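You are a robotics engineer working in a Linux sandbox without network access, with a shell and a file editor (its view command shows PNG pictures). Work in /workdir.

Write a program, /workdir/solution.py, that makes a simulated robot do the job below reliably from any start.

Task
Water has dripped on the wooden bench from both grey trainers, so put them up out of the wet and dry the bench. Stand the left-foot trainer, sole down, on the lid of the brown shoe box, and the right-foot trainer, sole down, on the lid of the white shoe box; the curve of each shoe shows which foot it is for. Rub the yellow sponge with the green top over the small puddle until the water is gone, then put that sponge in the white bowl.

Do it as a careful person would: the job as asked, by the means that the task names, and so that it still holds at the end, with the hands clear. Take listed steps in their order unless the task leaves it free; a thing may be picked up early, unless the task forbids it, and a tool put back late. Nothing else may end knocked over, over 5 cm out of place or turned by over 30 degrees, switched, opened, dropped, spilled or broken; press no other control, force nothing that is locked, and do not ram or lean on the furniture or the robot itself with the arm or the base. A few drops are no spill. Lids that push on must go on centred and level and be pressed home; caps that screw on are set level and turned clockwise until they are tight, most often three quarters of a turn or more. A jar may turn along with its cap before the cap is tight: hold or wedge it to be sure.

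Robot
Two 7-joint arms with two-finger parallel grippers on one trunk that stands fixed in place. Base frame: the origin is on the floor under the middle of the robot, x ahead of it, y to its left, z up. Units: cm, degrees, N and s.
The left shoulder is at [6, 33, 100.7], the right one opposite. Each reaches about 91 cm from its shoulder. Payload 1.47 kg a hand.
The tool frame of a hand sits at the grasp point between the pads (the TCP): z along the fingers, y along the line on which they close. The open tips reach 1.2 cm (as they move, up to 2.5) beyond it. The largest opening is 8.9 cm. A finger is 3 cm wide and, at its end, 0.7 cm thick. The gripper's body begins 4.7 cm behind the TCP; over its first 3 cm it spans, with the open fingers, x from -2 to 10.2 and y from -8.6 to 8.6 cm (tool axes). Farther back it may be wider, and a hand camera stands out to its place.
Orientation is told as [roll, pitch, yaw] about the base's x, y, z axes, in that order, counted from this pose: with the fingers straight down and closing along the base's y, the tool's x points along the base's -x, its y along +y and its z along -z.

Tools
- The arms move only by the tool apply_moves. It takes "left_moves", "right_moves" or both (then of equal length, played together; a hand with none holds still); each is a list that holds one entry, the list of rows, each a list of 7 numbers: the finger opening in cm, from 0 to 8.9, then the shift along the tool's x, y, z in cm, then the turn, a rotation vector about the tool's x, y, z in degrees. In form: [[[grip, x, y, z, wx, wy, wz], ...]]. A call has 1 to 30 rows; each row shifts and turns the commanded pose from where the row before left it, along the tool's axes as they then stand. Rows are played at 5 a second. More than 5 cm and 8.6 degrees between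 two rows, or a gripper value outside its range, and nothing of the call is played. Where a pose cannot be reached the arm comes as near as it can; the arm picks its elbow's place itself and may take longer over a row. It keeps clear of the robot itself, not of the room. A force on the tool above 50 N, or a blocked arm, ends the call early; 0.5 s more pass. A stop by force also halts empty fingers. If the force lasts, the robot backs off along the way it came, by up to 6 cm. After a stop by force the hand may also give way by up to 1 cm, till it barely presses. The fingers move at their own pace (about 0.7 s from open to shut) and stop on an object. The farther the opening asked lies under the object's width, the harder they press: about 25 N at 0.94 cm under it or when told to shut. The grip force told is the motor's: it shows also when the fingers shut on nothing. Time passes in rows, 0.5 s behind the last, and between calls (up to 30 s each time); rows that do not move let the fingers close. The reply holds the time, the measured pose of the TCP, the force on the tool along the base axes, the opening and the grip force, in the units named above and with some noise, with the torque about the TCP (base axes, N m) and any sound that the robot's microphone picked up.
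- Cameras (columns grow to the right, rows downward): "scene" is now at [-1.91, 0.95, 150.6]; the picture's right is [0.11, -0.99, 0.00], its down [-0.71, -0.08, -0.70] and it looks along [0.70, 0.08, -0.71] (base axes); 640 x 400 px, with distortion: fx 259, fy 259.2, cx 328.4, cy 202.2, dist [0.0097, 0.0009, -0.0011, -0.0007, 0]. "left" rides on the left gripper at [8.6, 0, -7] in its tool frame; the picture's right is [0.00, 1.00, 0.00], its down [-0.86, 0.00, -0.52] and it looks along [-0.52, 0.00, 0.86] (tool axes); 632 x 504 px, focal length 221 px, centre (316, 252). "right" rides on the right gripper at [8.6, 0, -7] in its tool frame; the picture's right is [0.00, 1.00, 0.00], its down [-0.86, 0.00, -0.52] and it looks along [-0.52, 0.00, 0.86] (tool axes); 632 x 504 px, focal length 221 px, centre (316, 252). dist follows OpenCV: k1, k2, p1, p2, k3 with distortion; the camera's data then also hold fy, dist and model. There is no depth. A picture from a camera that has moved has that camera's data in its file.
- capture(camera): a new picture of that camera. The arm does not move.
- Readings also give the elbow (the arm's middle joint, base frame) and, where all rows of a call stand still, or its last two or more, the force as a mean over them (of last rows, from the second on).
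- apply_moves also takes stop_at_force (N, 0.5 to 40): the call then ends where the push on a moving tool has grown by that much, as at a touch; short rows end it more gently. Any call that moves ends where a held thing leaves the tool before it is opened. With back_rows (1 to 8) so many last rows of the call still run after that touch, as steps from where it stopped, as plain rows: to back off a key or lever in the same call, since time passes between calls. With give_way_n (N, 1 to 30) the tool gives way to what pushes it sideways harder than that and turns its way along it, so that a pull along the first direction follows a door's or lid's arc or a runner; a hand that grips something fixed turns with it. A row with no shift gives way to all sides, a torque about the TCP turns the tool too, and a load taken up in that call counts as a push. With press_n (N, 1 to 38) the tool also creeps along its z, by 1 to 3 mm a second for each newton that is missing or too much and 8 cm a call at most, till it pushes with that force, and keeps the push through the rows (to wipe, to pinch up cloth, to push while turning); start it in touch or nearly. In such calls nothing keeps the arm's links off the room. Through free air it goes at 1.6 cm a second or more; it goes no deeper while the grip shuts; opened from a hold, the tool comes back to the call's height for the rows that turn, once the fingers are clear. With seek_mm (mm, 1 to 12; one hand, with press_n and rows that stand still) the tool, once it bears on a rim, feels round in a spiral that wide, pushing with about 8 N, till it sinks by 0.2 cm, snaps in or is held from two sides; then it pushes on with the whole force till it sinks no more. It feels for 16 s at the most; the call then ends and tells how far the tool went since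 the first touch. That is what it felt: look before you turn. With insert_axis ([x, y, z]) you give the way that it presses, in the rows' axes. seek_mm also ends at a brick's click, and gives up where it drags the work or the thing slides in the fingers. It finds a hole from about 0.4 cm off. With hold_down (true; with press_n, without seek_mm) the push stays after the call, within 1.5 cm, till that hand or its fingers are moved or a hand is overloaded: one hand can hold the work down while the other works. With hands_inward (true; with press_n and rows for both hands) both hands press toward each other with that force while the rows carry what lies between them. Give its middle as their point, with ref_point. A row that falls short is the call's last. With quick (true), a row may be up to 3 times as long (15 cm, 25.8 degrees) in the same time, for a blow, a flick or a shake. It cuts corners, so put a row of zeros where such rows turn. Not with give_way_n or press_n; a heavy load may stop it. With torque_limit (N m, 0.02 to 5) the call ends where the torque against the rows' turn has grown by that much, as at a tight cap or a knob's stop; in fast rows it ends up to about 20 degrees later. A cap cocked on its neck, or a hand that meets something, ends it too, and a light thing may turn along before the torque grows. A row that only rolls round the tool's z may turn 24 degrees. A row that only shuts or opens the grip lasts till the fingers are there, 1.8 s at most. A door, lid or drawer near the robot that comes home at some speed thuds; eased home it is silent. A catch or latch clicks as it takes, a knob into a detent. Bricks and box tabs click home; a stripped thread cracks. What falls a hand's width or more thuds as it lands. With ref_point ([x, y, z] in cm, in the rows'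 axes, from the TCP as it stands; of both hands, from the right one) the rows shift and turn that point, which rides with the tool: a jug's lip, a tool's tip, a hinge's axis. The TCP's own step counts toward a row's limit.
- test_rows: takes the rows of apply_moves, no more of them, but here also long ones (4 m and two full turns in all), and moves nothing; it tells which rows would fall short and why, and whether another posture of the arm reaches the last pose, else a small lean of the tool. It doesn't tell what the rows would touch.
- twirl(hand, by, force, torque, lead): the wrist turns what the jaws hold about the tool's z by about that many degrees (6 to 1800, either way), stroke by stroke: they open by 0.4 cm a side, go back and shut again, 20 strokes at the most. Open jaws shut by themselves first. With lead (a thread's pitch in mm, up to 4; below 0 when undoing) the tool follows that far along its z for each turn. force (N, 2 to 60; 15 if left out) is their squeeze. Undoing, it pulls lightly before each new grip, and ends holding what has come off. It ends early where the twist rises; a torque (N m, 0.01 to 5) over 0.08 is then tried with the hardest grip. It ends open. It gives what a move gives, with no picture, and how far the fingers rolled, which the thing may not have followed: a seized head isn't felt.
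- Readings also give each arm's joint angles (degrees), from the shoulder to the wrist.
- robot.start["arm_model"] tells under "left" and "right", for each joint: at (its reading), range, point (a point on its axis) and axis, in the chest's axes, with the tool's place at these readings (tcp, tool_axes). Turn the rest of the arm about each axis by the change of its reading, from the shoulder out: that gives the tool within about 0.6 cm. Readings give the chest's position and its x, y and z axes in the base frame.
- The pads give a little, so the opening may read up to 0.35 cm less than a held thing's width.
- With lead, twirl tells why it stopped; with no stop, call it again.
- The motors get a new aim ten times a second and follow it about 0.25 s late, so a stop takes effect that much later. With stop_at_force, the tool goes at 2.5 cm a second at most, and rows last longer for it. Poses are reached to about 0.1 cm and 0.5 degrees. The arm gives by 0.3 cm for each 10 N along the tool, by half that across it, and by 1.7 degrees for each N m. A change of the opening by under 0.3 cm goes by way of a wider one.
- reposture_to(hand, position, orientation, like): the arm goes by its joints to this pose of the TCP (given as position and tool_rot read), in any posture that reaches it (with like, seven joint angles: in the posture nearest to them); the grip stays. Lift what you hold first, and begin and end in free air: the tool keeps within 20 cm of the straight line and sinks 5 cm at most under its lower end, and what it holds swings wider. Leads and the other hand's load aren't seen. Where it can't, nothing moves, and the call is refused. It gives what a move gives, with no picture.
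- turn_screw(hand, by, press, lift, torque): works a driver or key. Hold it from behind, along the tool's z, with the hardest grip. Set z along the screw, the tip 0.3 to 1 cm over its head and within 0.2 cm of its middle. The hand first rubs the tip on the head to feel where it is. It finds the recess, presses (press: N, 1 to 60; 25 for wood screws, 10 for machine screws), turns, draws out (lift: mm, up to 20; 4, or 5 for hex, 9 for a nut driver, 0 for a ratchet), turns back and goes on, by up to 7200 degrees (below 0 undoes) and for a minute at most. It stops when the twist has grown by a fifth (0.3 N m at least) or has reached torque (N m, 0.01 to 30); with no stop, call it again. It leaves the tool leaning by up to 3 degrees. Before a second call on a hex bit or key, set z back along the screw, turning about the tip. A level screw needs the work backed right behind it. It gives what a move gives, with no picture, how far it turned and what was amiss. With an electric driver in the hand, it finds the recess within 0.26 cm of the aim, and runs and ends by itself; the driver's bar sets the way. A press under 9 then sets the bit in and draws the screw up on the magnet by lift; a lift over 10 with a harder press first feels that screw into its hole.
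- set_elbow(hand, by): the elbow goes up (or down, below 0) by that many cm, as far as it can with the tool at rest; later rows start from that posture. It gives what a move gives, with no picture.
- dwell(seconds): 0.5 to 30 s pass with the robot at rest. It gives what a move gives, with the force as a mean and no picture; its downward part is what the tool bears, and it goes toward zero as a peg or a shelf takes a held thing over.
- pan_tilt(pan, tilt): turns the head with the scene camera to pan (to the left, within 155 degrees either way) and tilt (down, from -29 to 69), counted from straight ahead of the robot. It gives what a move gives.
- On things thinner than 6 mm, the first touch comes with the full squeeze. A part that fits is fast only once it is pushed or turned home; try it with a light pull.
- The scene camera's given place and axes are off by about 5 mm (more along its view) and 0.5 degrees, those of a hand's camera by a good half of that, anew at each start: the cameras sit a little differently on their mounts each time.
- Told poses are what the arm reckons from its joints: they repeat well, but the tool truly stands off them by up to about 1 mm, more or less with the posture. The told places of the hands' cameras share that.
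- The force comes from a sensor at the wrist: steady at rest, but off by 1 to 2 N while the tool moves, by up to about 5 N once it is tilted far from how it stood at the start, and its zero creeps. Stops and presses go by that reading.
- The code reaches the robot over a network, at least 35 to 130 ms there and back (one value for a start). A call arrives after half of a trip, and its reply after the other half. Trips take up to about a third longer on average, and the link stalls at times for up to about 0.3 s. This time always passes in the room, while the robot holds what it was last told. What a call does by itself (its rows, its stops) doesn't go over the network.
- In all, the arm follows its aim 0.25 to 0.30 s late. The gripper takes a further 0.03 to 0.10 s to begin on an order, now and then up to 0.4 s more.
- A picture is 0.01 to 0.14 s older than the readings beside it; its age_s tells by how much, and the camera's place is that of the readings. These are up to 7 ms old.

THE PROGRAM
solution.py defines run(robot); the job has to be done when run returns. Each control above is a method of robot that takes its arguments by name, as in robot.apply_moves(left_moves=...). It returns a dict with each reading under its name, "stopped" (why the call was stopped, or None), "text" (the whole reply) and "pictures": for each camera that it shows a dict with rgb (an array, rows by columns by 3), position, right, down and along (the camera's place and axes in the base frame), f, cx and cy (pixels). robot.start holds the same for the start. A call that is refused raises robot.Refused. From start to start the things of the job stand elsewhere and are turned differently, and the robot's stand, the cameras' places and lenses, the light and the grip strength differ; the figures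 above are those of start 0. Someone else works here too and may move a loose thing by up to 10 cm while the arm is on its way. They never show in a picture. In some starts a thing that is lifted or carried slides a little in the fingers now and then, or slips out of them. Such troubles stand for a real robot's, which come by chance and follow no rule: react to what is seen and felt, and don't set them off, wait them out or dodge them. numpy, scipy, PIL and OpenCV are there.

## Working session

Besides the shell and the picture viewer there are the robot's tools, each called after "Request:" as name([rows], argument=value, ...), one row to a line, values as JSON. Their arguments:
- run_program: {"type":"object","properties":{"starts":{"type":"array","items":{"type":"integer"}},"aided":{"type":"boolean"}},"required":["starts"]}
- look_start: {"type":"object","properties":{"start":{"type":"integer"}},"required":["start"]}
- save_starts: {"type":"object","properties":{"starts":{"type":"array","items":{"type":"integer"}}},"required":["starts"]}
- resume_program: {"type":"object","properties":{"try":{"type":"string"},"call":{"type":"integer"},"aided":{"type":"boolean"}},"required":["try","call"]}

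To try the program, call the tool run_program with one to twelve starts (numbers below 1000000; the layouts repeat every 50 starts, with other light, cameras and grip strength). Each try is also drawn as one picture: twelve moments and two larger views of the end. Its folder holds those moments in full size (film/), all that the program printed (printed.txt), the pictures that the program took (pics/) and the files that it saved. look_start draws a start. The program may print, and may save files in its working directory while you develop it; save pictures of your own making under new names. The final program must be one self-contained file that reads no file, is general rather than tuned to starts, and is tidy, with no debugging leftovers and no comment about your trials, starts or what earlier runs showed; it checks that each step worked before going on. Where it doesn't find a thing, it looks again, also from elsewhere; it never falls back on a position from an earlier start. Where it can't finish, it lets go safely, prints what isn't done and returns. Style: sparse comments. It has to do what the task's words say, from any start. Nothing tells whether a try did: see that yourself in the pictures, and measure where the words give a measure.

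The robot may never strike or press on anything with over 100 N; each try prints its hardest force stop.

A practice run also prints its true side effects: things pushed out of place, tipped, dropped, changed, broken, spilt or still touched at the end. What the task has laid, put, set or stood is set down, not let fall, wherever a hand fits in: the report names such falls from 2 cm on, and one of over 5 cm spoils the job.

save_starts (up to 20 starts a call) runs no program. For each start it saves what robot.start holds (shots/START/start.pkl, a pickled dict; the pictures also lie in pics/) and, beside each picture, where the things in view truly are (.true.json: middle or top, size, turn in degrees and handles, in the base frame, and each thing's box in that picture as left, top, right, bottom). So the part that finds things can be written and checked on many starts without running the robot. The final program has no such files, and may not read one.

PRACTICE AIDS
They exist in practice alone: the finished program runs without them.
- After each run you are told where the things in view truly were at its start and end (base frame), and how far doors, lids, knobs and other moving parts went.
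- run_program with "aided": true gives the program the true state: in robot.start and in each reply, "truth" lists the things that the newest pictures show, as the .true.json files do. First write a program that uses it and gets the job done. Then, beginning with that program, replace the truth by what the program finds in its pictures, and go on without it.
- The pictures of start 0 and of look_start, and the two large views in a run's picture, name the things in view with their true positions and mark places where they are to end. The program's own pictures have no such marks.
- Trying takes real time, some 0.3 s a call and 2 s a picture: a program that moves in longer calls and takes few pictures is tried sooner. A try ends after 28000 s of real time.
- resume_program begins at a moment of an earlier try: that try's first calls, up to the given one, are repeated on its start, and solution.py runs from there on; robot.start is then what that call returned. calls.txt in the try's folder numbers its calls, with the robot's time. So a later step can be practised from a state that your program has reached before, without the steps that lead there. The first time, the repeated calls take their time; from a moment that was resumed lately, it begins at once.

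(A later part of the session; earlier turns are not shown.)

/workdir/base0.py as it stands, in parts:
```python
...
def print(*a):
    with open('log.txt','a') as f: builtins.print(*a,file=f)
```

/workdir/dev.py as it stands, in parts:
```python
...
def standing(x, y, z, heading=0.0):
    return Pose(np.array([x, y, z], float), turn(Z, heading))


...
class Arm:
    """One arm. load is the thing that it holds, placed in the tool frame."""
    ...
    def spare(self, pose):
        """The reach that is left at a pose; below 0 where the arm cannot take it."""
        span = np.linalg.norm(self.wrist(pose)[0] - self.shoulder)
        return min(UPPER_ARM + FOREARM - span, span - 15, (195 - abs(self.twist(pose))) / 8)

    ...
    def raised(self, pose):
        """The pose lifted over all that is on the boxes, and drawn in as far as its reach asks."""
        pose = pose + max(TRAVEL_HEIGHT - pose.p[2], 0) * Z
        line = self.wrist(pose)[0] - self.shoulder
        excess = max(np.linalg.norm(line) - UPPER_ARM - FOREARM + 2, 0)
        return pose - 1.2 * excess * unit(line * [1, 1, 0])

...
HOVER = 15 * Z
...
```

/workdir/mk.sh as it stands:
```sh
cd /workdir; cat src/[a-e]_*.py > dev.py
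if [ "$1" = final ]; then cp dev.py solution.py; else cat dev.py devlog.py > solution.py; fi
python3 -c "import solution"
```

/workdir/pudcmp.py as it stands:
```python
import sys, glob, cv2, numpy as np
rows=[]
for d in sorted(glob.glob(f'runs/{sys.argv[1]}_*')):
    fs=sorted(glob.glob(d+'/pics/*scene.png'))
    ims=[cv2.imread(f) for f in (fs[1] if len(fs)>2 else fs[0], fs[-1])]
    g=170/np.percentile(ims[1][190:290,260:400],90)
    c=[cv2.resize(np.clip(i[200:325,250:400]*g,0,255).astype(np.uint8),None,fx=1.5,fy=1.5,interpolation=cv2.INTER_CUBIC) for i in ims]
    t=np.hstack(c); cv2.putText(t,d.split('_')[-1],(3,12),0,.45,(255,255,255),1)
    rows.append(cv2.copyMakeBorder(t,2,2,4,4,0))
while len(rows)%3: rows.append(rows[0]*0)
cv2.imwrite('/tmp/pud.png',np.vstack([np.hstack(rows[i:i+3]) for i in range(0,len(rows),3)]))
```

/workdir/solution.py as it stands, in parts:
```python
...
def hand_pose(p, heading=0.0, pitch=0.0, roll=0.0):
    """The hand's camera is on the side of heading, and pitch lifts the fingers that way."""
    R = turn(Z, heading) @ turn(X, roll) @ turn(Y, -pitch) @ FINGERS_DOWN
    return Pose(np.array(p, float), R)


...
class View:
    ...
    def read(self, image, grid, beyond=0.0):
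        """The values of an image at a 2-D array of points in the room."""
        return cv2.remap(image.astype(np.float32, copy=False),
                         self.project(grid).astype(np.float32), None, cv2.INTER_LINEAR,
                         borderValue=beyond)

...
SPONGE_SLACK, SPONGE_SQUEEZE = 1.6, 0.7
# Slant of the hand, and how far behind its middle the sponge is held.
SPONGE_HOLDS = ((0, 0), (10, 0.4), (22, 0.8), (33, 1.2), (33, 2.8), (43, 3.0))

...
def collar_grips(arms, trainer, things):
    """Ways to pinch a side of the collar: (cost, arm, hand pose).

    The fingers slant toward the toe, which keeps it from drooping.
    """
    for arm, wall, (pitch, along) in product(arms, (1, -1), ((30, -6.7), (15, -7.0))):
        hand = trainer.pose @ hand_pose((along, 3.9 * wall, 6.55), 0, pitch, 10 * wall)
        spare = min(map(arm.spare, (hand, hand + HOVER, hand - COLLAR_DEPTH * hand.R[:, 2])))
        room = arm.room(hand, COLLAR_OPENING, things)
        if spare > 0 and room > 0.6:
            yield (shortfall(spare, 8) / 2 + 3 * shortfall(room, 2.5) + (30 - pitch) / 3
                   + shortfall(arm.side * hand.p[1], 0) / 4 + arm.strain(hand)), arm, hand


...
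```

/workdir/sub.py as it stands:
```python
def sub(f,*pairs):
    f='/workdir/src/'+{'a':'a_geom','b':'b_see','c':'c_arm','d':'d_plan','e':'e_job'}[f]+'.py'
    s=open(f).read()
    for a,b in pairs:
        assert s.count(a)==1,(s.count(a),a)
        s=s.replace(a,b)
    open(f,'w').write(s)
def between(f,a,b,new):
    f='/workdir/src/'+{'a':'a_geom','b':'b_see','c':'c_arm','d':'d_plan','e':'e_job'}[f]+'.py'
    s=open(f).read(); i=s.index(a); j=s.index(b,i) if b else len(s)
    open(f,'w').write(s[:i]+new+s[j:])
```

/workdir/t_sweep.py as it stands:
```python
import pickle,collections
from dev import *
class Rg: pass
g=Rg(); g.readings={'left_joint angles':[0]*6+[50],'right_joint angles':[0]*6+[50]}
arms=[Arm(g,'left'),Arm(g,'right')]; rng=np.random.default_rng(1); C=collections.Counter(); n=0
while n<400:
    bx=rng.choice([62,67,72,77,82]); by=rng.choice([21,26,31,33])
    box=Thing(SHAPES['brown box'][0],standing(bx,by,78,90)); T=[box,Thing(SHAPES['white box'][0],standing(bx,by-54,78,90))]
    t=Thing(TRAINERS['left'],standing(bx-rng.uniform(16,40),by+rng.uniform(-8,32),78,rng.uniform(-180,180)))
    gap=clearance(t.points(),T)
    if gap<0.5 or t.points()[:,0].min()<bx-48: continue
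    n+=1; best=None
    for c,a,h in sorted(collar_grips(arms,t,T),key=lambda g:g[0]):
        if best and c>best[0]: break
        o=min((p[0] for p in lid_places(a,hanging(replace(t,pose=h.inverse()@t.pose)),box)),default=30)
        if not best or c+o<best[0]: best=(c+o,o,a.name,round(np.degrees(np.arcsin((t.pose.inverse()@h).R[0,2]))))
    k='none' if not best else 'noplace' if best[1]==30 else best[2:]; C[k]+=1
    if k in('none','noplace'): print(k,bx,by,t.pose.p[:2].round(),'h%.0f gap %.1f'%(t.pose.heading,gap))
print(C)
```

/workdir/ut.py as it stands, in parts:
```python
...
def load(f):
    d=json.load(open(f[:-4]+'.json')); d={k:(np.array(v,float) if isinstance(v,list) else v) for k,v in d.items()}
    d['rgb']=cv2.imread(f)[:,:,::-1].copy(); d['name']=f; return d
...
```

```bash
cd /workdir && python - <<'E'
from sub import *
sub('d',("product(arms, (1, -1), ((30, -6.7), (15, -7.0))):\n        hand = trainer.pose @ hand_pose((along,","product(arms, (1, -1), COLLAR_HOLDS):\n        hand = trainer.pose @ hand_pose((-back,"),
("for arm, wall, (pitch, along) in","for arm, wall, (pitch, back) in"),
("# Slant of the hand, and how far behind its middle the sponge is held.\n","# Slant of the hand, and how far behind its middle the thing is held.\nCOLLAR_HOLDS = ((30, 6.7), (15, 7.0), (0, 7.0))\n"))
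E
sh mk.sh; python t_sweep.py; echo "COLLAR_HOLDS=((0,7.0),)" >> solution.py
```

```text
none 82 33 [64. 58.] h-121 gap 5.0
none 62 33 [30. 31.] h-21 gap 7.5
none 82 21 [65. 52.] h-169 gap 10.5
Counter({('left', 30): 339, ('left', 15): 35, ('left', 0): 11, ('right', 30): 11, 'none': 3, ('right', 15): 1})
```

Request:
run_program(starts=[35,80], aided=true)

```text
start 35: the program ran to its end; ended at 163 s after 71 calls; force stops 0; side effects: none; picture: runs/027_start35/film.png
truly, at the start (base frame, cm): trainer middle [48.8, 29.1, 83.8], turned 75.0 degrees; box lid middle [77.0, 26.0, 88.2], turned -90.0 degrees; trainer middle [50.5, -43.6, 83.8], turned -175.0 degrees; box lid middle [77.0, -28.0, 88.2], turned -90.0 degrees; sponge middle [61.1, -7.3, 79.6]; serving bowl middle [80.0, -1.0, 82.0], turned -90.0 degrees; shoelace middle [47.2, 29.6, 84.9]
truly, at the end (base frame, cm): trainer middle [76.8, 25.9, 95.7], turned 176.0 degrees; box lid middle [77.0, 25.9, 88.2], turned -90.0 degrees; trainer middle [77.5, -28.0, 95.7], turned -1.0 degrees; box lid middle [77.0, -28.0, 88.1], turned -90.0 degrees; sponge middle [79.8, -0.9, 81.2]; serving bowl middle [80.0, -1.0, 82.0], turned -90.0 degrees
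truly, parts that move: middle drawer of the bench slides from 0 (shut) to 360 (open) mm: 0 at the start, 0 to 0 on the way, 0 at the end; left drawer of the bench slides from 0 (shut) to 360 (open) mm: 0 at the start, 0 to 0 on the way, 0 at the end; spray bottle trigger turns from 0 (shut) to 20 (open) degrees: -0 at the start, -0 to -0 on the way, -0 at the end; right drawer of the bench slides from 0 (shut) to 360 (open) mm: 0 at the start, 0 to 0 on the way, 0 at the end
Both trainers are up, the bench is dry and the sponge is in the bowl.

start 80: the program ran to its end; ended at 143 s after 64 calls; force stops 0; side effects: none; picture: runs/027_start80/film.png
truly, at the start (base frame, cm): trainer middle [50.3, 35.1, 83.8], turned 7.0 degrees; box lid middle [82.0, 21.0, 88.2], turned -90.0 degrees; trainer middle [59.9, -39.5, 83.8], turned -171.0 degrees; box lid middle [82.0, -33.0, 88.2], turned -90.0 degrees; sponge middle [66.5, -10.9, 79.6]; serving bowl middle [85.0, -6.0, 82.0], turned -90.0 degrees; shoelace middle [50.2, 36.7, 84.9]
truly, at the end (base frame, cm): trainer middle [80.4, 20.8, 95.7], turned -179.0 degrees; box lid middle [82.0, 21.0, 88.1], turned -90.0 degrees; trainer middle [79.8, -32.8, 95.8], turned 1.0 degrees; box lid middle [82.0, -33.0, 88.2], turned -90.0 degrees; sponge middle [84.7, -6.0, 81.2]; serving bowl middle [85.0, -6.0, 82.0], turned -90.0 degrees
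truly, parts that move: left drawer of the bench slides from 0 (shut) to 360 (open) mm: 0 at the start, 0 to 0 on the way, 0 at the end; middle drawer of the bench slides from 0 (shut) to 360 (open) mm: 0 at the start, 0 to 0 on the way, 0 at the end; spray bottle trigger turns from 0 (shut) to 20 (open) degrees: -0 at the start, -0 to -0 on the way, -0 at the end; right drawer of the bench slides from 0 (shut) to 360 (open) mm: 0 at the start, 0 to 0 on the way, 0 at the end
Both trainers are up, the bench is dry and the sponge is in the bowl.
```

```bash
cd /workdir && sh mk.sh; python - <<'E'
import pickle
from dev import *
for run in('027_start35','027_start80'):
    s,R=pickle.load(open(f'runs/{run}/rec.pkl','rb'))
    print(run,[(i,t['tilt']) for i,(c,k,r) in enumerate(R,1) if c=='capture' for t in r.get('truth',[]) if t['name']=='trainer' and t['centre'][2]>97])
class Rg: pass
g=Rg(); g.readings={'left_joint angles':[0]*6+[50],'right_joint angles':[0]*6+[50]}
a=Arm(g,'left')
for p in((64,58,78,-121),(30,31,78,-21),(65,52,78,-169)):
    for wall,(pitch,back) in product((1,-1),((15,7),(0,7),(-12,7))):
        h=standing(*p)@hand_pose((-back,3.9*wall,6.55),0,pitch,10*wall)
        print(p,wall,pitch,np.round([a.spare(q) for q in(h,h-7.5*h.R[:,2],h+HOVER,a.raised(h+HOVER))],1))
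E
grep -h -E "SLID|true_up" runs/027_*/log.txt
```

```text
027_start35 [(12, 6), (15, 3), (17, 4), (30, 5), (32, 3), (34, 2)]
027_start80 [(12, 6), (14, 8), (16, 7), (29, 5), (31, 9), (33, 8)]
(64, 58, 78, -121) 1 15 [-2.4 -4.8 -5.9  2.7]
(64, 58, 78, -121) 1 0 [ 3.2  2.6 -0.3  2.3]
(64, 58, 78, -121) 1 -12 [6.3 6.3 4.1 2.1]
(64, 58, 78, -121) -1 15 [-3.1 -6.8 -6.8  2.7]
(64, 58, 78, -121) -1 0 [ 2.6  0.5 -1.2  2.3]
(64, 58, 78, -121) -1 -12 [6.1 6.3 3.5 2.1]
(30, 31, 78, -21) 1 15 [-8.3 -2.7  5.5 12.8]
(30, 31, 78, -21) 1 0 [-2.6  2.7  9.6 16.6]
(30, 31, 78, -21) 1 -12 [ 2.2  7.7 12.9 19.4]
(30, 31, 78, -21) -1 15 [-7.1 -0.6  6.6 13.7]
(30, 31, 78, -21) -1 0 [-1.7  4.3 10.6 17.6]
(30, 31, 78, -21) -1 -12 [ 2.8  8.8 13.8 20.3]
(65, 52, 78, -169) 1 15 [-3.8 -7.1 -7.4  2.7]
(65, 52, 78, -169) 1 0 [ 2.7  1.4 -0.8  2.3]
(65, 52, 78, -169) 1 -12 [2.6 2.8 2.6 2. ]
(65, 52, 78, -169) -1 15 [-3.6 -6.7 -7.2  2.4]
(65, 52, 78, -169) -1 0 [ 2.6  1.8 -0.6  2.3]
(65, 52, 78, -169) -1 -12 [2.8 2.7 2.8 2. ]
    true_up scene [-0.16 -0.48  0.43]
    true_up right [-0.   -0.    0.43]
    true_up scene [ 0.5  -0.26  0.24]
    true_up left [-0.   -0.    0.39]
    true_up right [ 0.   -0.    0.46]
```

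```bash
cd /workdir && python - <<'E'
from sub import *
sub('d',("(0, 7.0))","(0, 7.0), (-12, 7.2))"))
E
sh mk.sh; python t_sweep.py; echo "COLLAR_HOLDS=((-12,7.2),)" >> solution.py
```

```text
Counter({('left', 30): 339, ('left', 15): 35, ('left', 0): 11, ('right', 30): 11, ('left', -12): 4})
```

Request:
run_program(starts=[85,84], aided=true)

```text
start 85: the program ran to its end; ended at 210 s after 120 calls; force stops 0; side effects: none; picture: runs/028_start85/film.png
truly, at the start (base frame, cm): trainer middle [48.8, 29.1, 83.8], turned 75.0 degrees; box lid middle [77.0, 26.0, 88.2], turned -90.0 degrees; trainer middle [50.5, -43.6, 83.8], turned -175.0 degrees; box lid middle [77.0, -28.0, 88.2], turned -90.0 degrees; sponge middle [61.1, -7.3, 79.6]; serving bowl middle [80.0, -1.0, 82.0], turned -90.0 degrees; shoelace middle [47.2, 29.6, 84.9]
truly, at the end (base frame, cm): trainer middle [48.8, 29.1, 83.8], turned 75.0 degrees; box lid middle [77.0, 26.0, 88.2], turned -90.0 degrees; trainer middle [50.5, -43.6, 83.8], turned -175.0 degrees; box lid middle [77.0, -28.0, 88.2], turned -90.0 degrees; sponge middle [80.1, -1.1, 81.2]; serving bowl middle [80.0, -1.0, 82.0], turned -90.0 degrees; shoelace middle [51.3, -48.8, 83.8]
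truly, parts that move: middle drawer of the bench slides from 0 (shut) to 360 (open) mm: 0 at the start, 0 to 0 on the way, 0 at the end; left drawer of the bench slides from 0 (shut) to 360 (open) mm: 0 at the start, 0 to 0 on the way, 0 at the end; right drawer of the bench slides from 0 (shut) to 360 (open) mm: 0 at the start, 0 to 0 on the way, 0 at the end
Setback: the fingers meet something at the left trainer.
Setback: the fingers meet something at the left trainer.
Setback: the fingers meet something at the left trainer.
Setback: the fingers meet something at the left trainer.
Setback: the fingers meet something at the left trainer.
Setback: the fingers meet something at the right trainer.
Setback: the fingers meet something at the right trainer.
Setback: the fingers meet something at the right trainer.
Setback: the fingers meet something at the right trainer.
Setback: the fingers meet something at the right trainer.
Not done: the left trainer is not on the brown box; the right trainer is not on the white box.

start 84: the program ran to its end; ended at 241 s after 134 calls; force stops 0; side effects: none; picture: runs/028_start84/film.png
truly, at the start (base frame, cm): trainer middle [52.7, 33.0, 83.8], turned -79.0 degrees; box lid middle [82.0, 31.0, 88.2], turned -90.0 degrees; trainer middle [52.5, -26.7, 83.8], turned -138.0 degrees; box lid middle [82.0, -23.0, 88.2], turned -90.0 degrees; sponge middle [65.2, 17.9, 79.6]; serving bowl middle [85.0, 4.0, 82.0], turned -90.0 degrees; shoelace middle [56.3, -30.4, 83.9]
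truly, at the end (base frame, cm): trainer middle [52.7, 33.0, 83.8], turned -79.0 degrees; box lid middle [82.0, 31.0, 88.2], turned -90.0 degrees; trainer middle [52.5, -26.7, 83.8], turned -138.0 degrees; box lid middle [82.0, -23.0, 88.2], turned -90.0 degrees; sponge middle [85.2, 3.9, 81.2]; serving bowl middle [85.0, 4.0, 82.0], turned -90.0 degrees
truly, parts that move: middle drawer of the bench slides from 0 (shut) to 360 (open) mm: 0 at the start, 0 to 0 on the way, 0 at the end; left drawer of the bench slides from 0 (shut) to 360 (open) mm: 0 at the start, 0 to 0 on the way, 0 at the end; right drawer of the bench slides from 0 (shut) to 360 (open) mm: 0 at the start, 0 to 0 on the way, 0 at the end
Setback: the fingers meet something at the left trainer.
Setback: the fingers meet something at the left trainer.
Setback: the fingers meet something at the left trainer.
Setback: the fingers meet something at the left trainer.
Setback: the fingers meet something at the left trainer.
Setback: the fingers meet something at the right trainer.
Setback: the fingers meet something at the right trainer.
Setback: the fingers meet something at the right trainer.
Setback: the fingers meet something at the right trainer.
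Setback: the fingers meet something at the right trainer.
Setback: the puddle's place is hidden.
Not done: the left trainer is not on the brown box; the right trainer is not on the white box.
```

```bash
cd /workdir && python - <<'E'
from sub import *
sub('d',("(0, 7.0), (-12, 7.2))","(0, 7.0))"))
E
sh mk.sh; awk 'length>100{print FILENAME": "FNR}' dev.py
```

```text
(no output)
```

Request:
run_program(starts=[135,73,89,134,319,260,81,83,86,74])

```text
start 135: the program ran to its end; ended at 163 s after 71 calls; force stops 0; side effects: none; picture: runs/029_start135/film.png
truly, at the start (base frame, cm): trainer middle [48.8, 29.1, 83.8], turned 75.0 degrees; box lid middle [77.0, 26.0, 88.2], turned -90.0 degrees; trainer middle [50.5, -43.6, 83.8], turned -175.0 degrees; box lid middle [77.0, -28.0, 88.2], turned -90.0 degrees; sponge middle [61.1, -7.3, 79.6]; serving bowl middle [80.0, -1.0, 82.0], turned -90.0 degrees; shoelace middle [47.2, 29.6, 84.9]
truly, at the end (base frame, cm): trainer middle [75.5, 26.5, 95.7], turned -180.0 degrees; box lid middle [77.0, 26.0, 88.1], turned -90.0 degrees; trainer middle [75.5, -28.6, 95.8], turned -4.0 degrees; box lid middle [77.0, -28.0, 88.2], turned -90.0 degrees; sponge middle [79.8, -1.3, 81.2]; serving bowl middle [80.0, -1.0, 82.0], turned -90.0 degrees
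truly, parts that move: middle drawer of the bench slides from 0 (shut) to 360 (open) mm: 0 at the start, 0 to 0 on the way, 0 at the end; left drawer of the bench slides from 0 (shut) to 360 (open) mm: 0 at the start, 0 to 0 on the way, 0 at the end; spray bottle trigger turns from 0 (shut) to 20 (open) degrees: -0 at the start, -0 to -0 on the way, -0 at the end; right drawer of the bench slides from 0 (shut) to 360 (open) mm: 0 at the start, 0 to 0 on the way, 0 at the end
Both trainers are up, the bench is dry and the sponge is in the bowl.

start 73: the program ran to its end; ended at 170 s after 75 calls; force stops 0; side effects: none; picture: runs/029_start73/film.png
truly, at the start (base frame, cm): trainer middle [48.5, 31.9, 83.8], turned -31.0 degrees; box lid middle [77.0, 26.0, 88.2], turned -90.0 degrees; trainer middle [46.6, -40.1, 83.8], turned 111.0 degrees; box lid middle [77.0, -28.0, 88.2], turned -90.0 degrees; sponge middle [64.0, -1.0, 79.6]; serving bowl middle [80.0, -1.0, 82.0], turned -90.0 degrees; shoelace middle [49.4, 33.3, 84.9]
truly, at the end (base frame, cm): trainer middle [75.8, 26.3, 95.7], turned -179.0 degrees; box lid middle [77.0, 26.0, 88.1], turned -90.0 degrees; trainer middle [77.3, -28.5, 95.8], turned -11.0 degrees; box lid middle [77.0, -28.0, 88.2], turned -90.0 degrees; sponge middle [79.9, -1.3, 81.2]; serving bowl middle [80.0, -1.0, 82.0], turned -90.0 degrees
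truly, parts that move: middle drawer of the bench slides from 0 (shut) to 360 (open) mm: 0 at the start, 0 to 0 on the way, 0 at the end; left drawer of the bench slides from 0 (shut) to 360 (open) mm: 0 at the start, 0 to 0 on the way, 0 at the end; spray bottle trigger turns from 0 (shut) to 20 (open) degrees: -0 at the start, -0 to -0 on the way, -0 at the end; right drawer of the bench slides from 0 (shut) to 360 (open) mm: 0 at the start, 0 to 0 on the way, 0 at the end
Both trainers are up, the bench is dry and the sponge is in the bowl.

start 89: the program ran to its end; ended at 158 s after 65 calls; force stops 0; side effects: none; picture: runs/029_start89/film.png
truly, at the start (base frame, cm): trainer middle [48.4, 32.7, 83.8], turned 63.0 degrees; box lid middle [77.0, 26.0, 88.2], turned -90.0 degrees; trainer middle [54.9, -32.2, 83.8], turned 166.0 degrees; box lid middle [77.0, -28.0, 88.2], turned -90.0 degrees; sponge middle [60.1, -5.7, 79.6]; serving bowl middle [80.0, -1.0, 82.0], turned -90.0 degrees; shoelace middle [47.0, 33.5, 84.9]
truly, at the end (base frame, cm): trainer middle [75.7, 26.7, 95.7], turned 180.0 degrees; box lid middle [77.0, 26.0, 88.1], turned -90.0 degrees; trainer middle [75.8, -28.0, 95.7], turned -1.0 degrees; box lid middle [77.0, -28.0, 88.2], turned -90.0 degrees; sponge middle [80.0, -0.5, 81.2]; serving bowl middle [80.0, -1.0, 82.0], turned -90.0 degrees
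truly, parts that move: middle drawer of the bench slides from 0 (shut) to 360 (open) mm: 0 at the start, 0 to 0 on the way, 0 at the end; left drawer of the bench slides from 0 (shut) to 360 (open) mm: 0 at the start, 0 to 0 on the way, 0 at the end; spray bottle trigger turns from 0 (shut) to 20 (open) degrees: -0 at the start, -0 to -0 on the way, -0 at the end; right drawer of the bench slides from 0 (shut) to 360 (open) mm: 0 at the start, 0 to 0 on the way, 0 at the end
Both trainers are up, the bench is dry and the sponge is in the bowl.

start 134: the program ran to its end; ended at 175 s after 75 calls; force stops 0; side effects: none; picture: runs/029_start134/film.png
truly, at the start (base frame, cm): trainer middle [52.7, 33.0, 83.8], turned -80.0 degrees; box lid middle [82.0, 31.0, 88.2], turned -90.0 degrees; trainer middle [52.5, -26.7, 83.8], turned -138.0 degrees; box lid middle [82.0, -23.0, 88.2], turned -90.0 degrees; sponge middle [65.2, 17.9, 79.6]; serving bowl middle [85.0, 4.0, 82.0], turned -90.0 degrees; shoelace middle [54.3, 33.2, 84.9]; shoelace middle [56.3, -30.4, 83.9]
truly, at the end (base frame, cm): trainer middle [80.3, 31.4, 95.7], turned -163.0 degrees; box lid middle [82.0, 31.0, 88.1], turned -90.0 degrees; trainer middle [81.4, -23.3, 95.8], turned -16.0 degrees; box lid middle [82.0, -23.0, 88.2], turned -90.0 degrees; sponge middle [85.0, 4.1, 81.2]; serving bowl middle [85.0, 4.0, 82.0], turned -90.0 degrees
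truly, parts that move: middle drawer of the bench slides from 0 (shut) to 360 (open) mm: 0 at the start, 0 to 0 on the way, 0 at the end; left drawer of the bench slides from 0 (shut) to 360 (open) mm: 0 at the start, 0 to 0 on the way, 0 at the end; spray bottle trigger turns from 0 (shut) to 20 (open) degrees: -0 at the start, -0 to -0 on the way, -0 at the end; right drawer of the bench slides from 0 (shut) to 360 (open) mm: 0 at the start, 0 to 0 on the way, 0 at the end
Both trainers are up, the bench is dry and the sponge is in the bowl.

start 319: the program ran to its end; ended at 187 s after 75 calls; force stops 0; side effects: sponge was let fall 2 cm into its place; picture: runs/029_start319/film.png
truly, at the start (base frame, cm): trainer middle [38.1, 35.4, 83.8], turned 12.0 degrees; box lid middle [67.0, 26.0, 88.2], turned -90.0 degrees; trainer middle [40.0, -33.4, 83.8], turned -168.0 degrees; box lid middle [67.0, -28.0, 88.2], turned -90.0 degrees; sponge middle [68.8, -1.3, 79.6]; serving bowl middle [89.8, -3.5, 82.0], turned -7.0 degrees; shoelace middle [41.5, -38.4, 83.9]; shoelace middle [37.8, 37.0, 84.9]
truly, at the end (base frame, cm): trainer middle [66.7, 26.4, 95.7], turned -180.0 degrees; box lid middle [67.0, 26.0, 88.1], turned -90.0 degrees; trainer middle [66.9, -27.8, 95.8], turned 3.0 degrees; box lid middle [67.0, -28.0, 88.2], turned -90.0 degrees; sponge middle [87.6, -3.5, 81.6]; serving bowl middle [89.6, -3.5, 82.0], turned -6.0 degrees; nail brush middle [40.0, 70.0, 79.7], turned -90.0 degrees
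truly, parts that move: middle drawer of the bench slides from 0 (shut) to 360 (open) mm: 0 at the start, 0 to 0 on the way, 0 at the end; left drawer of the bench slides from 0 (shut) to 360 (open) mm: 0 at the start, 0 to 0 on the way, 0 at the end; spray bottle trigger turns from 0 (shut) to 20 (open) degrees: -0 at the start, -0 to -0 on the way, -0 at the end; right drawer of the bench slides from 0 (shut) to 360 (open) mm: 0 at the start, 0 to 0 on the way, 0 at the end
Both trainers are up, the bench is dry and the sponge is in the bowl.

start 260: the program ran to its end; ended at 180 s after 75 calls; force stops 0; side effects: none; picture: runs/029_start260/film.png
truly, at the start (base frame, cm): trainer middle [32.3, 37.1, 83.8], turned -3.0 degrees; box lid middle [62.0, 31.0, 88.2], turned -90.0 degrees; trainer middle [26.4, -30.4, 83.8], turned 177.0 degrees; box lid middle [62.0, -23.0, 88.2], turned -90.0 degrees; sponge middle [47.0, 9.6, 79.6]; serving bowl middle [87.3, 2.1, 82.0], turned 87.0 degrees; shoelace middle [26.5, -35.7, 83.8]; shoelace middle [32.4, 38.8, 84.9]; shoe box middle [62.0, -23.0, 83.8], turned -90.0 degrees
truly, at the end (base frame, cm): trainer middle [61.7, 31.3, 95.7], turned -177.0 degrees; box lid middle [62.0, 31.0, 88.1], turned -90.0 degrees; trainer middle [62.2, -23.3, 95.7], turned -1.0 degrees; box lid middle [62.0, -23.0, 88.1], turned -90.0 degrees; sponge middle [87.4, 1.7, 81.2]; serving bowl middle [87.3, 2.1, 82.0], turned 87.0 degrees; nail brush middle [35.0, 75.0, 79.7], turned -90.0 degrees
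truly, parts that move: middle drawer of the bench slides from 0 (shut) to 360 (open) mm: 0 at the start, 0 to 0 on the way, 0 at the end; left drawer of the bench slides from 0 (shut) to 360 (open) mm: 0 at the start, 0 to 0 on the way, 0 at the end; spray bottle trigger turns from 0 (shut) to 20 (open) degrees: -0 at the start, -0 to -0 on the way, -0 at the end; right drawer of the bench slides from 0 (shut) to 360 (open) mm: 0 at the start, 0 to 0 on the way, 0 at the end
Both trainers are up, the bench is dry and the sponge is in the bowl.

start 81: the program ran to its end; ended at 145 s after 64 calls; force stops 0; side effects: none; picture: runs/029_start81/film.png
truly, at the start (base frame, cm): trainer middle [36.4, 38.1, 83.8], turned -6.0 degrees; box lid middle [62.0, 21.0, 88.2], turned -90.0 degrees; trainer middle [32.9, -45.8, 83.8], turned 152.0 degrees; box lid middle [62.0, -33.0, 88.2], turned -90.0 degrees; sponge middle [45.6, 4.6, 79.6]; serving bowl middle [86.5, -10.1, 82.0], turned 135.0 degrees
truly, at the end (base frame, cm): trainer middle [61.7, 21.5, 95.7], turned 180.0 degrees; box lid middle [62.0, 21.0, 88.1], turned -90.0 degrees; trainer middle [62.5, -33.4, 95.8], turned -3.0 degrees; box lid middle [62.0, -33.0, 88.2], turned -90.0 degrees; sponge middle [86.6, -10.4, 81.2]; serving bowl middle [86.5, -10.1, 82.0], turned 135.0 degrees; nail brush middle [35.0, 65.0, 79.7], turned -90.0 degrees
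truly, parts that move: left drawer of the bench slides from 0 (shut) to 360 (open) mm: 0 at the start, 0 to 0 on the way, 0 at the end; middle drawer of the bench slides from 0 (shut) to 360 (open) mm: 0 at the start, 0 to 0 on the way, 0 at the end; spray bottle trigger turns from 0 (shut) to 20 (open) degrees: -0 at the start, -0 to -0 on the way, -0 at the end; right drawer of the bench slides from 0 (shut) to 360 (open) mm: 0 at the start, 0 to 0 on the way, 0 at the end
Both trainers are up, the bench is dry and the sponge is in the bowl.

start 83: the program ran to its end; ended at 163 s after 70 calls; force stops 0; side effects: none; picture: runs/029_start83/film.png
truly, at the start (base frame, cm): trainer middle [47.6, 40.4, 83.8], turned -54.0 degrees; box lid middle [77.0, 31.0, 88.2], turned -90.0 degrees; trainer middle [41.2, -31.8, 83.8], turned -169.0 degrees; box lid middle [77.0, -23.0, 88.2], turned -90.0 degrees; sponge middle [61.2, -18.1, 79.6]; serving bowl middle [80.0, 4.0, 82.0], turned -90.0 degrees; shoelace middle [42.5, -36.9, 83.9]; shoelace middle [49.0, 41.3, 84.9]
truly, at the end (base frame, cm): trainer middle [76.4, 31.7, 95.7], turned -171.0 degrees; box lid middle [77.0, 31.0, 88.1], turned -90.0 degrees; trainer middle [75.9, -23.5, 95.8], turned -4.0 degrees; box lid middle [77.0, -23.0, 88.2], turned -90.0 degrees; sponge middle [79.8, 3.9, 81.2]; serving bowl middle [80.0, 4.0, 82.0], turned -90.0 degrees
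truly, parts that move: left drawer of the bench slides from 0 (shut) to 360 (open) mm: 0 at the start, 0 to 0 on the way, 0 at the end; middle drawer of the bench slides from 0 (shut) to 360 (open) mm: 0 at the start, 0 to 0 on the way, 0 at the end; spray bottle trigger turns from 0 (shut) to 20 (open) degrees: -0 at the start, -0 to -0 on the way, -0 at the end; right drawer of the bench slides from 0 (shut) to 360 (open) mm: 0 at the start, 0 to 0 on the way, 0 at the end
Both trainers are up, the bench is dry and the sponge is in the bowl.

start 86: the program ran to its end; ended at 174 s after 73 calls; force stops 0; side effects: none; picture: runs/029_start86/film.png
truly, at the start (base frame, cm): trainer middle [44.0, 43.1, 83.8], turned 19.0 degrees; box lid middle [72.0, 26.0, 88.2], turned -90.0 degrees; trainer middle [36.6, -41.8, 83.8], turned 169.0 degrees; box lid middle [72.0, -28.0, 88.2], turned -90.0 degrees; sponge middle [57.2, 19.6, 79.6]; serving bowl middle [75.0, -1.0, 82.0], turned -90.0 degrees; shoelace middle [43.5, 44.6, 84.9]
truly, at the end (base frame, cm): trainer middle [71.9, 26.1, 95.7], turned -179.0 degrees; box lid middle [72.0, 26.0, 88.1], turned -90.0 degrees; trainer middle [72.0, -27.9, 95.7], turned -2.0 degrees; box lid middle [72.0, -28.0, 88.2], turned -90.0 degrees; sponge middle [74.9, -1.3, 81.2]; serving bowl middle [75.0, -1.0, 82.0], turned -90.0 degrees; nail brush middle [45.0, 70.0, 79.7], turned -90.0 degrees
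truly, parts that move: left drawer of the bench slides from 0 (shut) to 360 (open) mm: 0 at the start, 0 to 0 on the way, 0 at the end; middle drawer of the bench slides from 0 (shut) to 360 (open) mm: 0 at the start, 0 to 0 on the way, 0 at the end; spray bottle trigger turns from 0 (shut) to 20 (open) degrees: -0 at the start, -0 to -0 on the way, -0 at the end; right drawer of the bench slides from 0 (shut) to 360 (open) mm: 0 at the start, 0 to 0 on the way, 0 at the end
Both trainers are up, the bench is dry and the sponge is in the bowl.

start 74: the program ran to its end; ended at 166 s after 73 calls; force stops 0; side effects: none; picture: runs/029_start74/film.png
truly, at the start (base frame, cm): trainer middle [31.1, 41.9, 83.8], turned -11.0 degrees; box lid middle [62.0, 31.0, 88.2], turned -90.0 degrees; trainer middle [25.4, -35.2, 83.8], turned -176.0 degrees; box lid middle [62.0, -23.0, 88.2], turned -90.0 degrees; sponge middle [45.1, -13.8, 79.6]; serving bowl middle [83.2, 5.6, 82.0], turned 178.0 degrees; shoelace middle [31.5, 43.5, 84.9]; shoelace middle [26.2, -40.5, 83.8]; shoe box middle [62.0, -23.0, 83.8], turned -90.0 degrees; shoe box middle [62.0, 31.0, 83.8], turned -90.0 degrees
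truly, at the end (base frame, cm): trainer middle [61.4, 30.3, 95.7], turned 175.0 degrees; box lid middle [62.0, 31.0, 88.1], turned -90.0 degrees; trainer middle [62.2, -23.4, 95.8], turned 0.0 degrees; box lid middle [62.0, -23.0, 88.2], turned -90.0 degrees; sponge middle [82.9, 5.5, 81.2]; serving bowl middle [83.2, 5.6, 82.0], turned 178.0 degrees; nail brush middle [35.0, 75.0, 79.7], turned -90.0 degrees
truly, parts that move: middle drawer of the bench slides from 0 (shut) to 360 (open) mm: 0 at the start, 0 to 0 on the way, 0 at the end; left drawer of the bench slides from 0 (shut) to 360 (open) mm: 0 at the start, 0 to 0 on the way, 0 at the end; spray bottle trigger turns from 0 (shut) to 20 (open) degrees: -0 at the start, -0 to -0 on the way, -0 at the end; right drawer of the bench slides from 0 (shut) to 360 (open) mm: 0 at the start, 0 to 0 on the way, 0 at the end
Both trainers are up, the bench is dry and the sponge is in the bowl.
```

```bash
cd /workdir && python pudcmp.py 029; grep -h -E "SLID|MISS" runs/029_*/log.txt runs/024_*/log.txt | cut -c1-60 | sort | uniq -c; rm -rf src_029; cp -r src src_029; sh mk.sh final; grep -c "_log" solution.py
```

```text
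      3     find brown box  MISS
      1     find sponge  MISS
      1     find white box  MISS
0
```

View /tmp/pud.png

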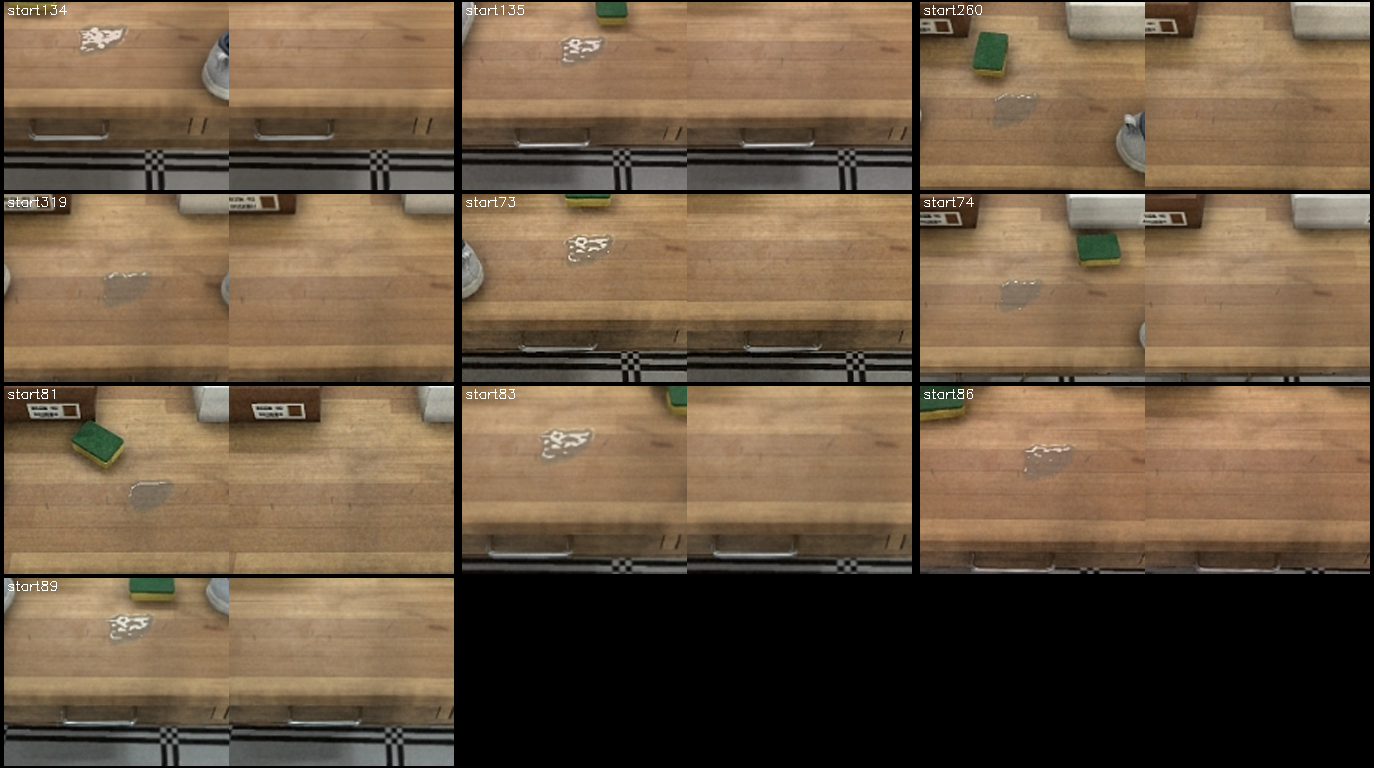

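```bash
cd /workdir && sh mk.sh final && wc -l solution.py && python -c "import ast,sys; ast.parse(open('solution.py').read()); print('ok')" && grep -n "open(\|print(\|truth\|pickle" solution.py
```

```text
1417 solution.py
ok
1413:            print(f"Setback: {trouble}.")
1415:        print("Not done: " + "; ".join(step.flaw for step in job.pending()) + ".")
1417:        print("Both trainers are up, the bench is dry and the sponge is in the bowl.")
```

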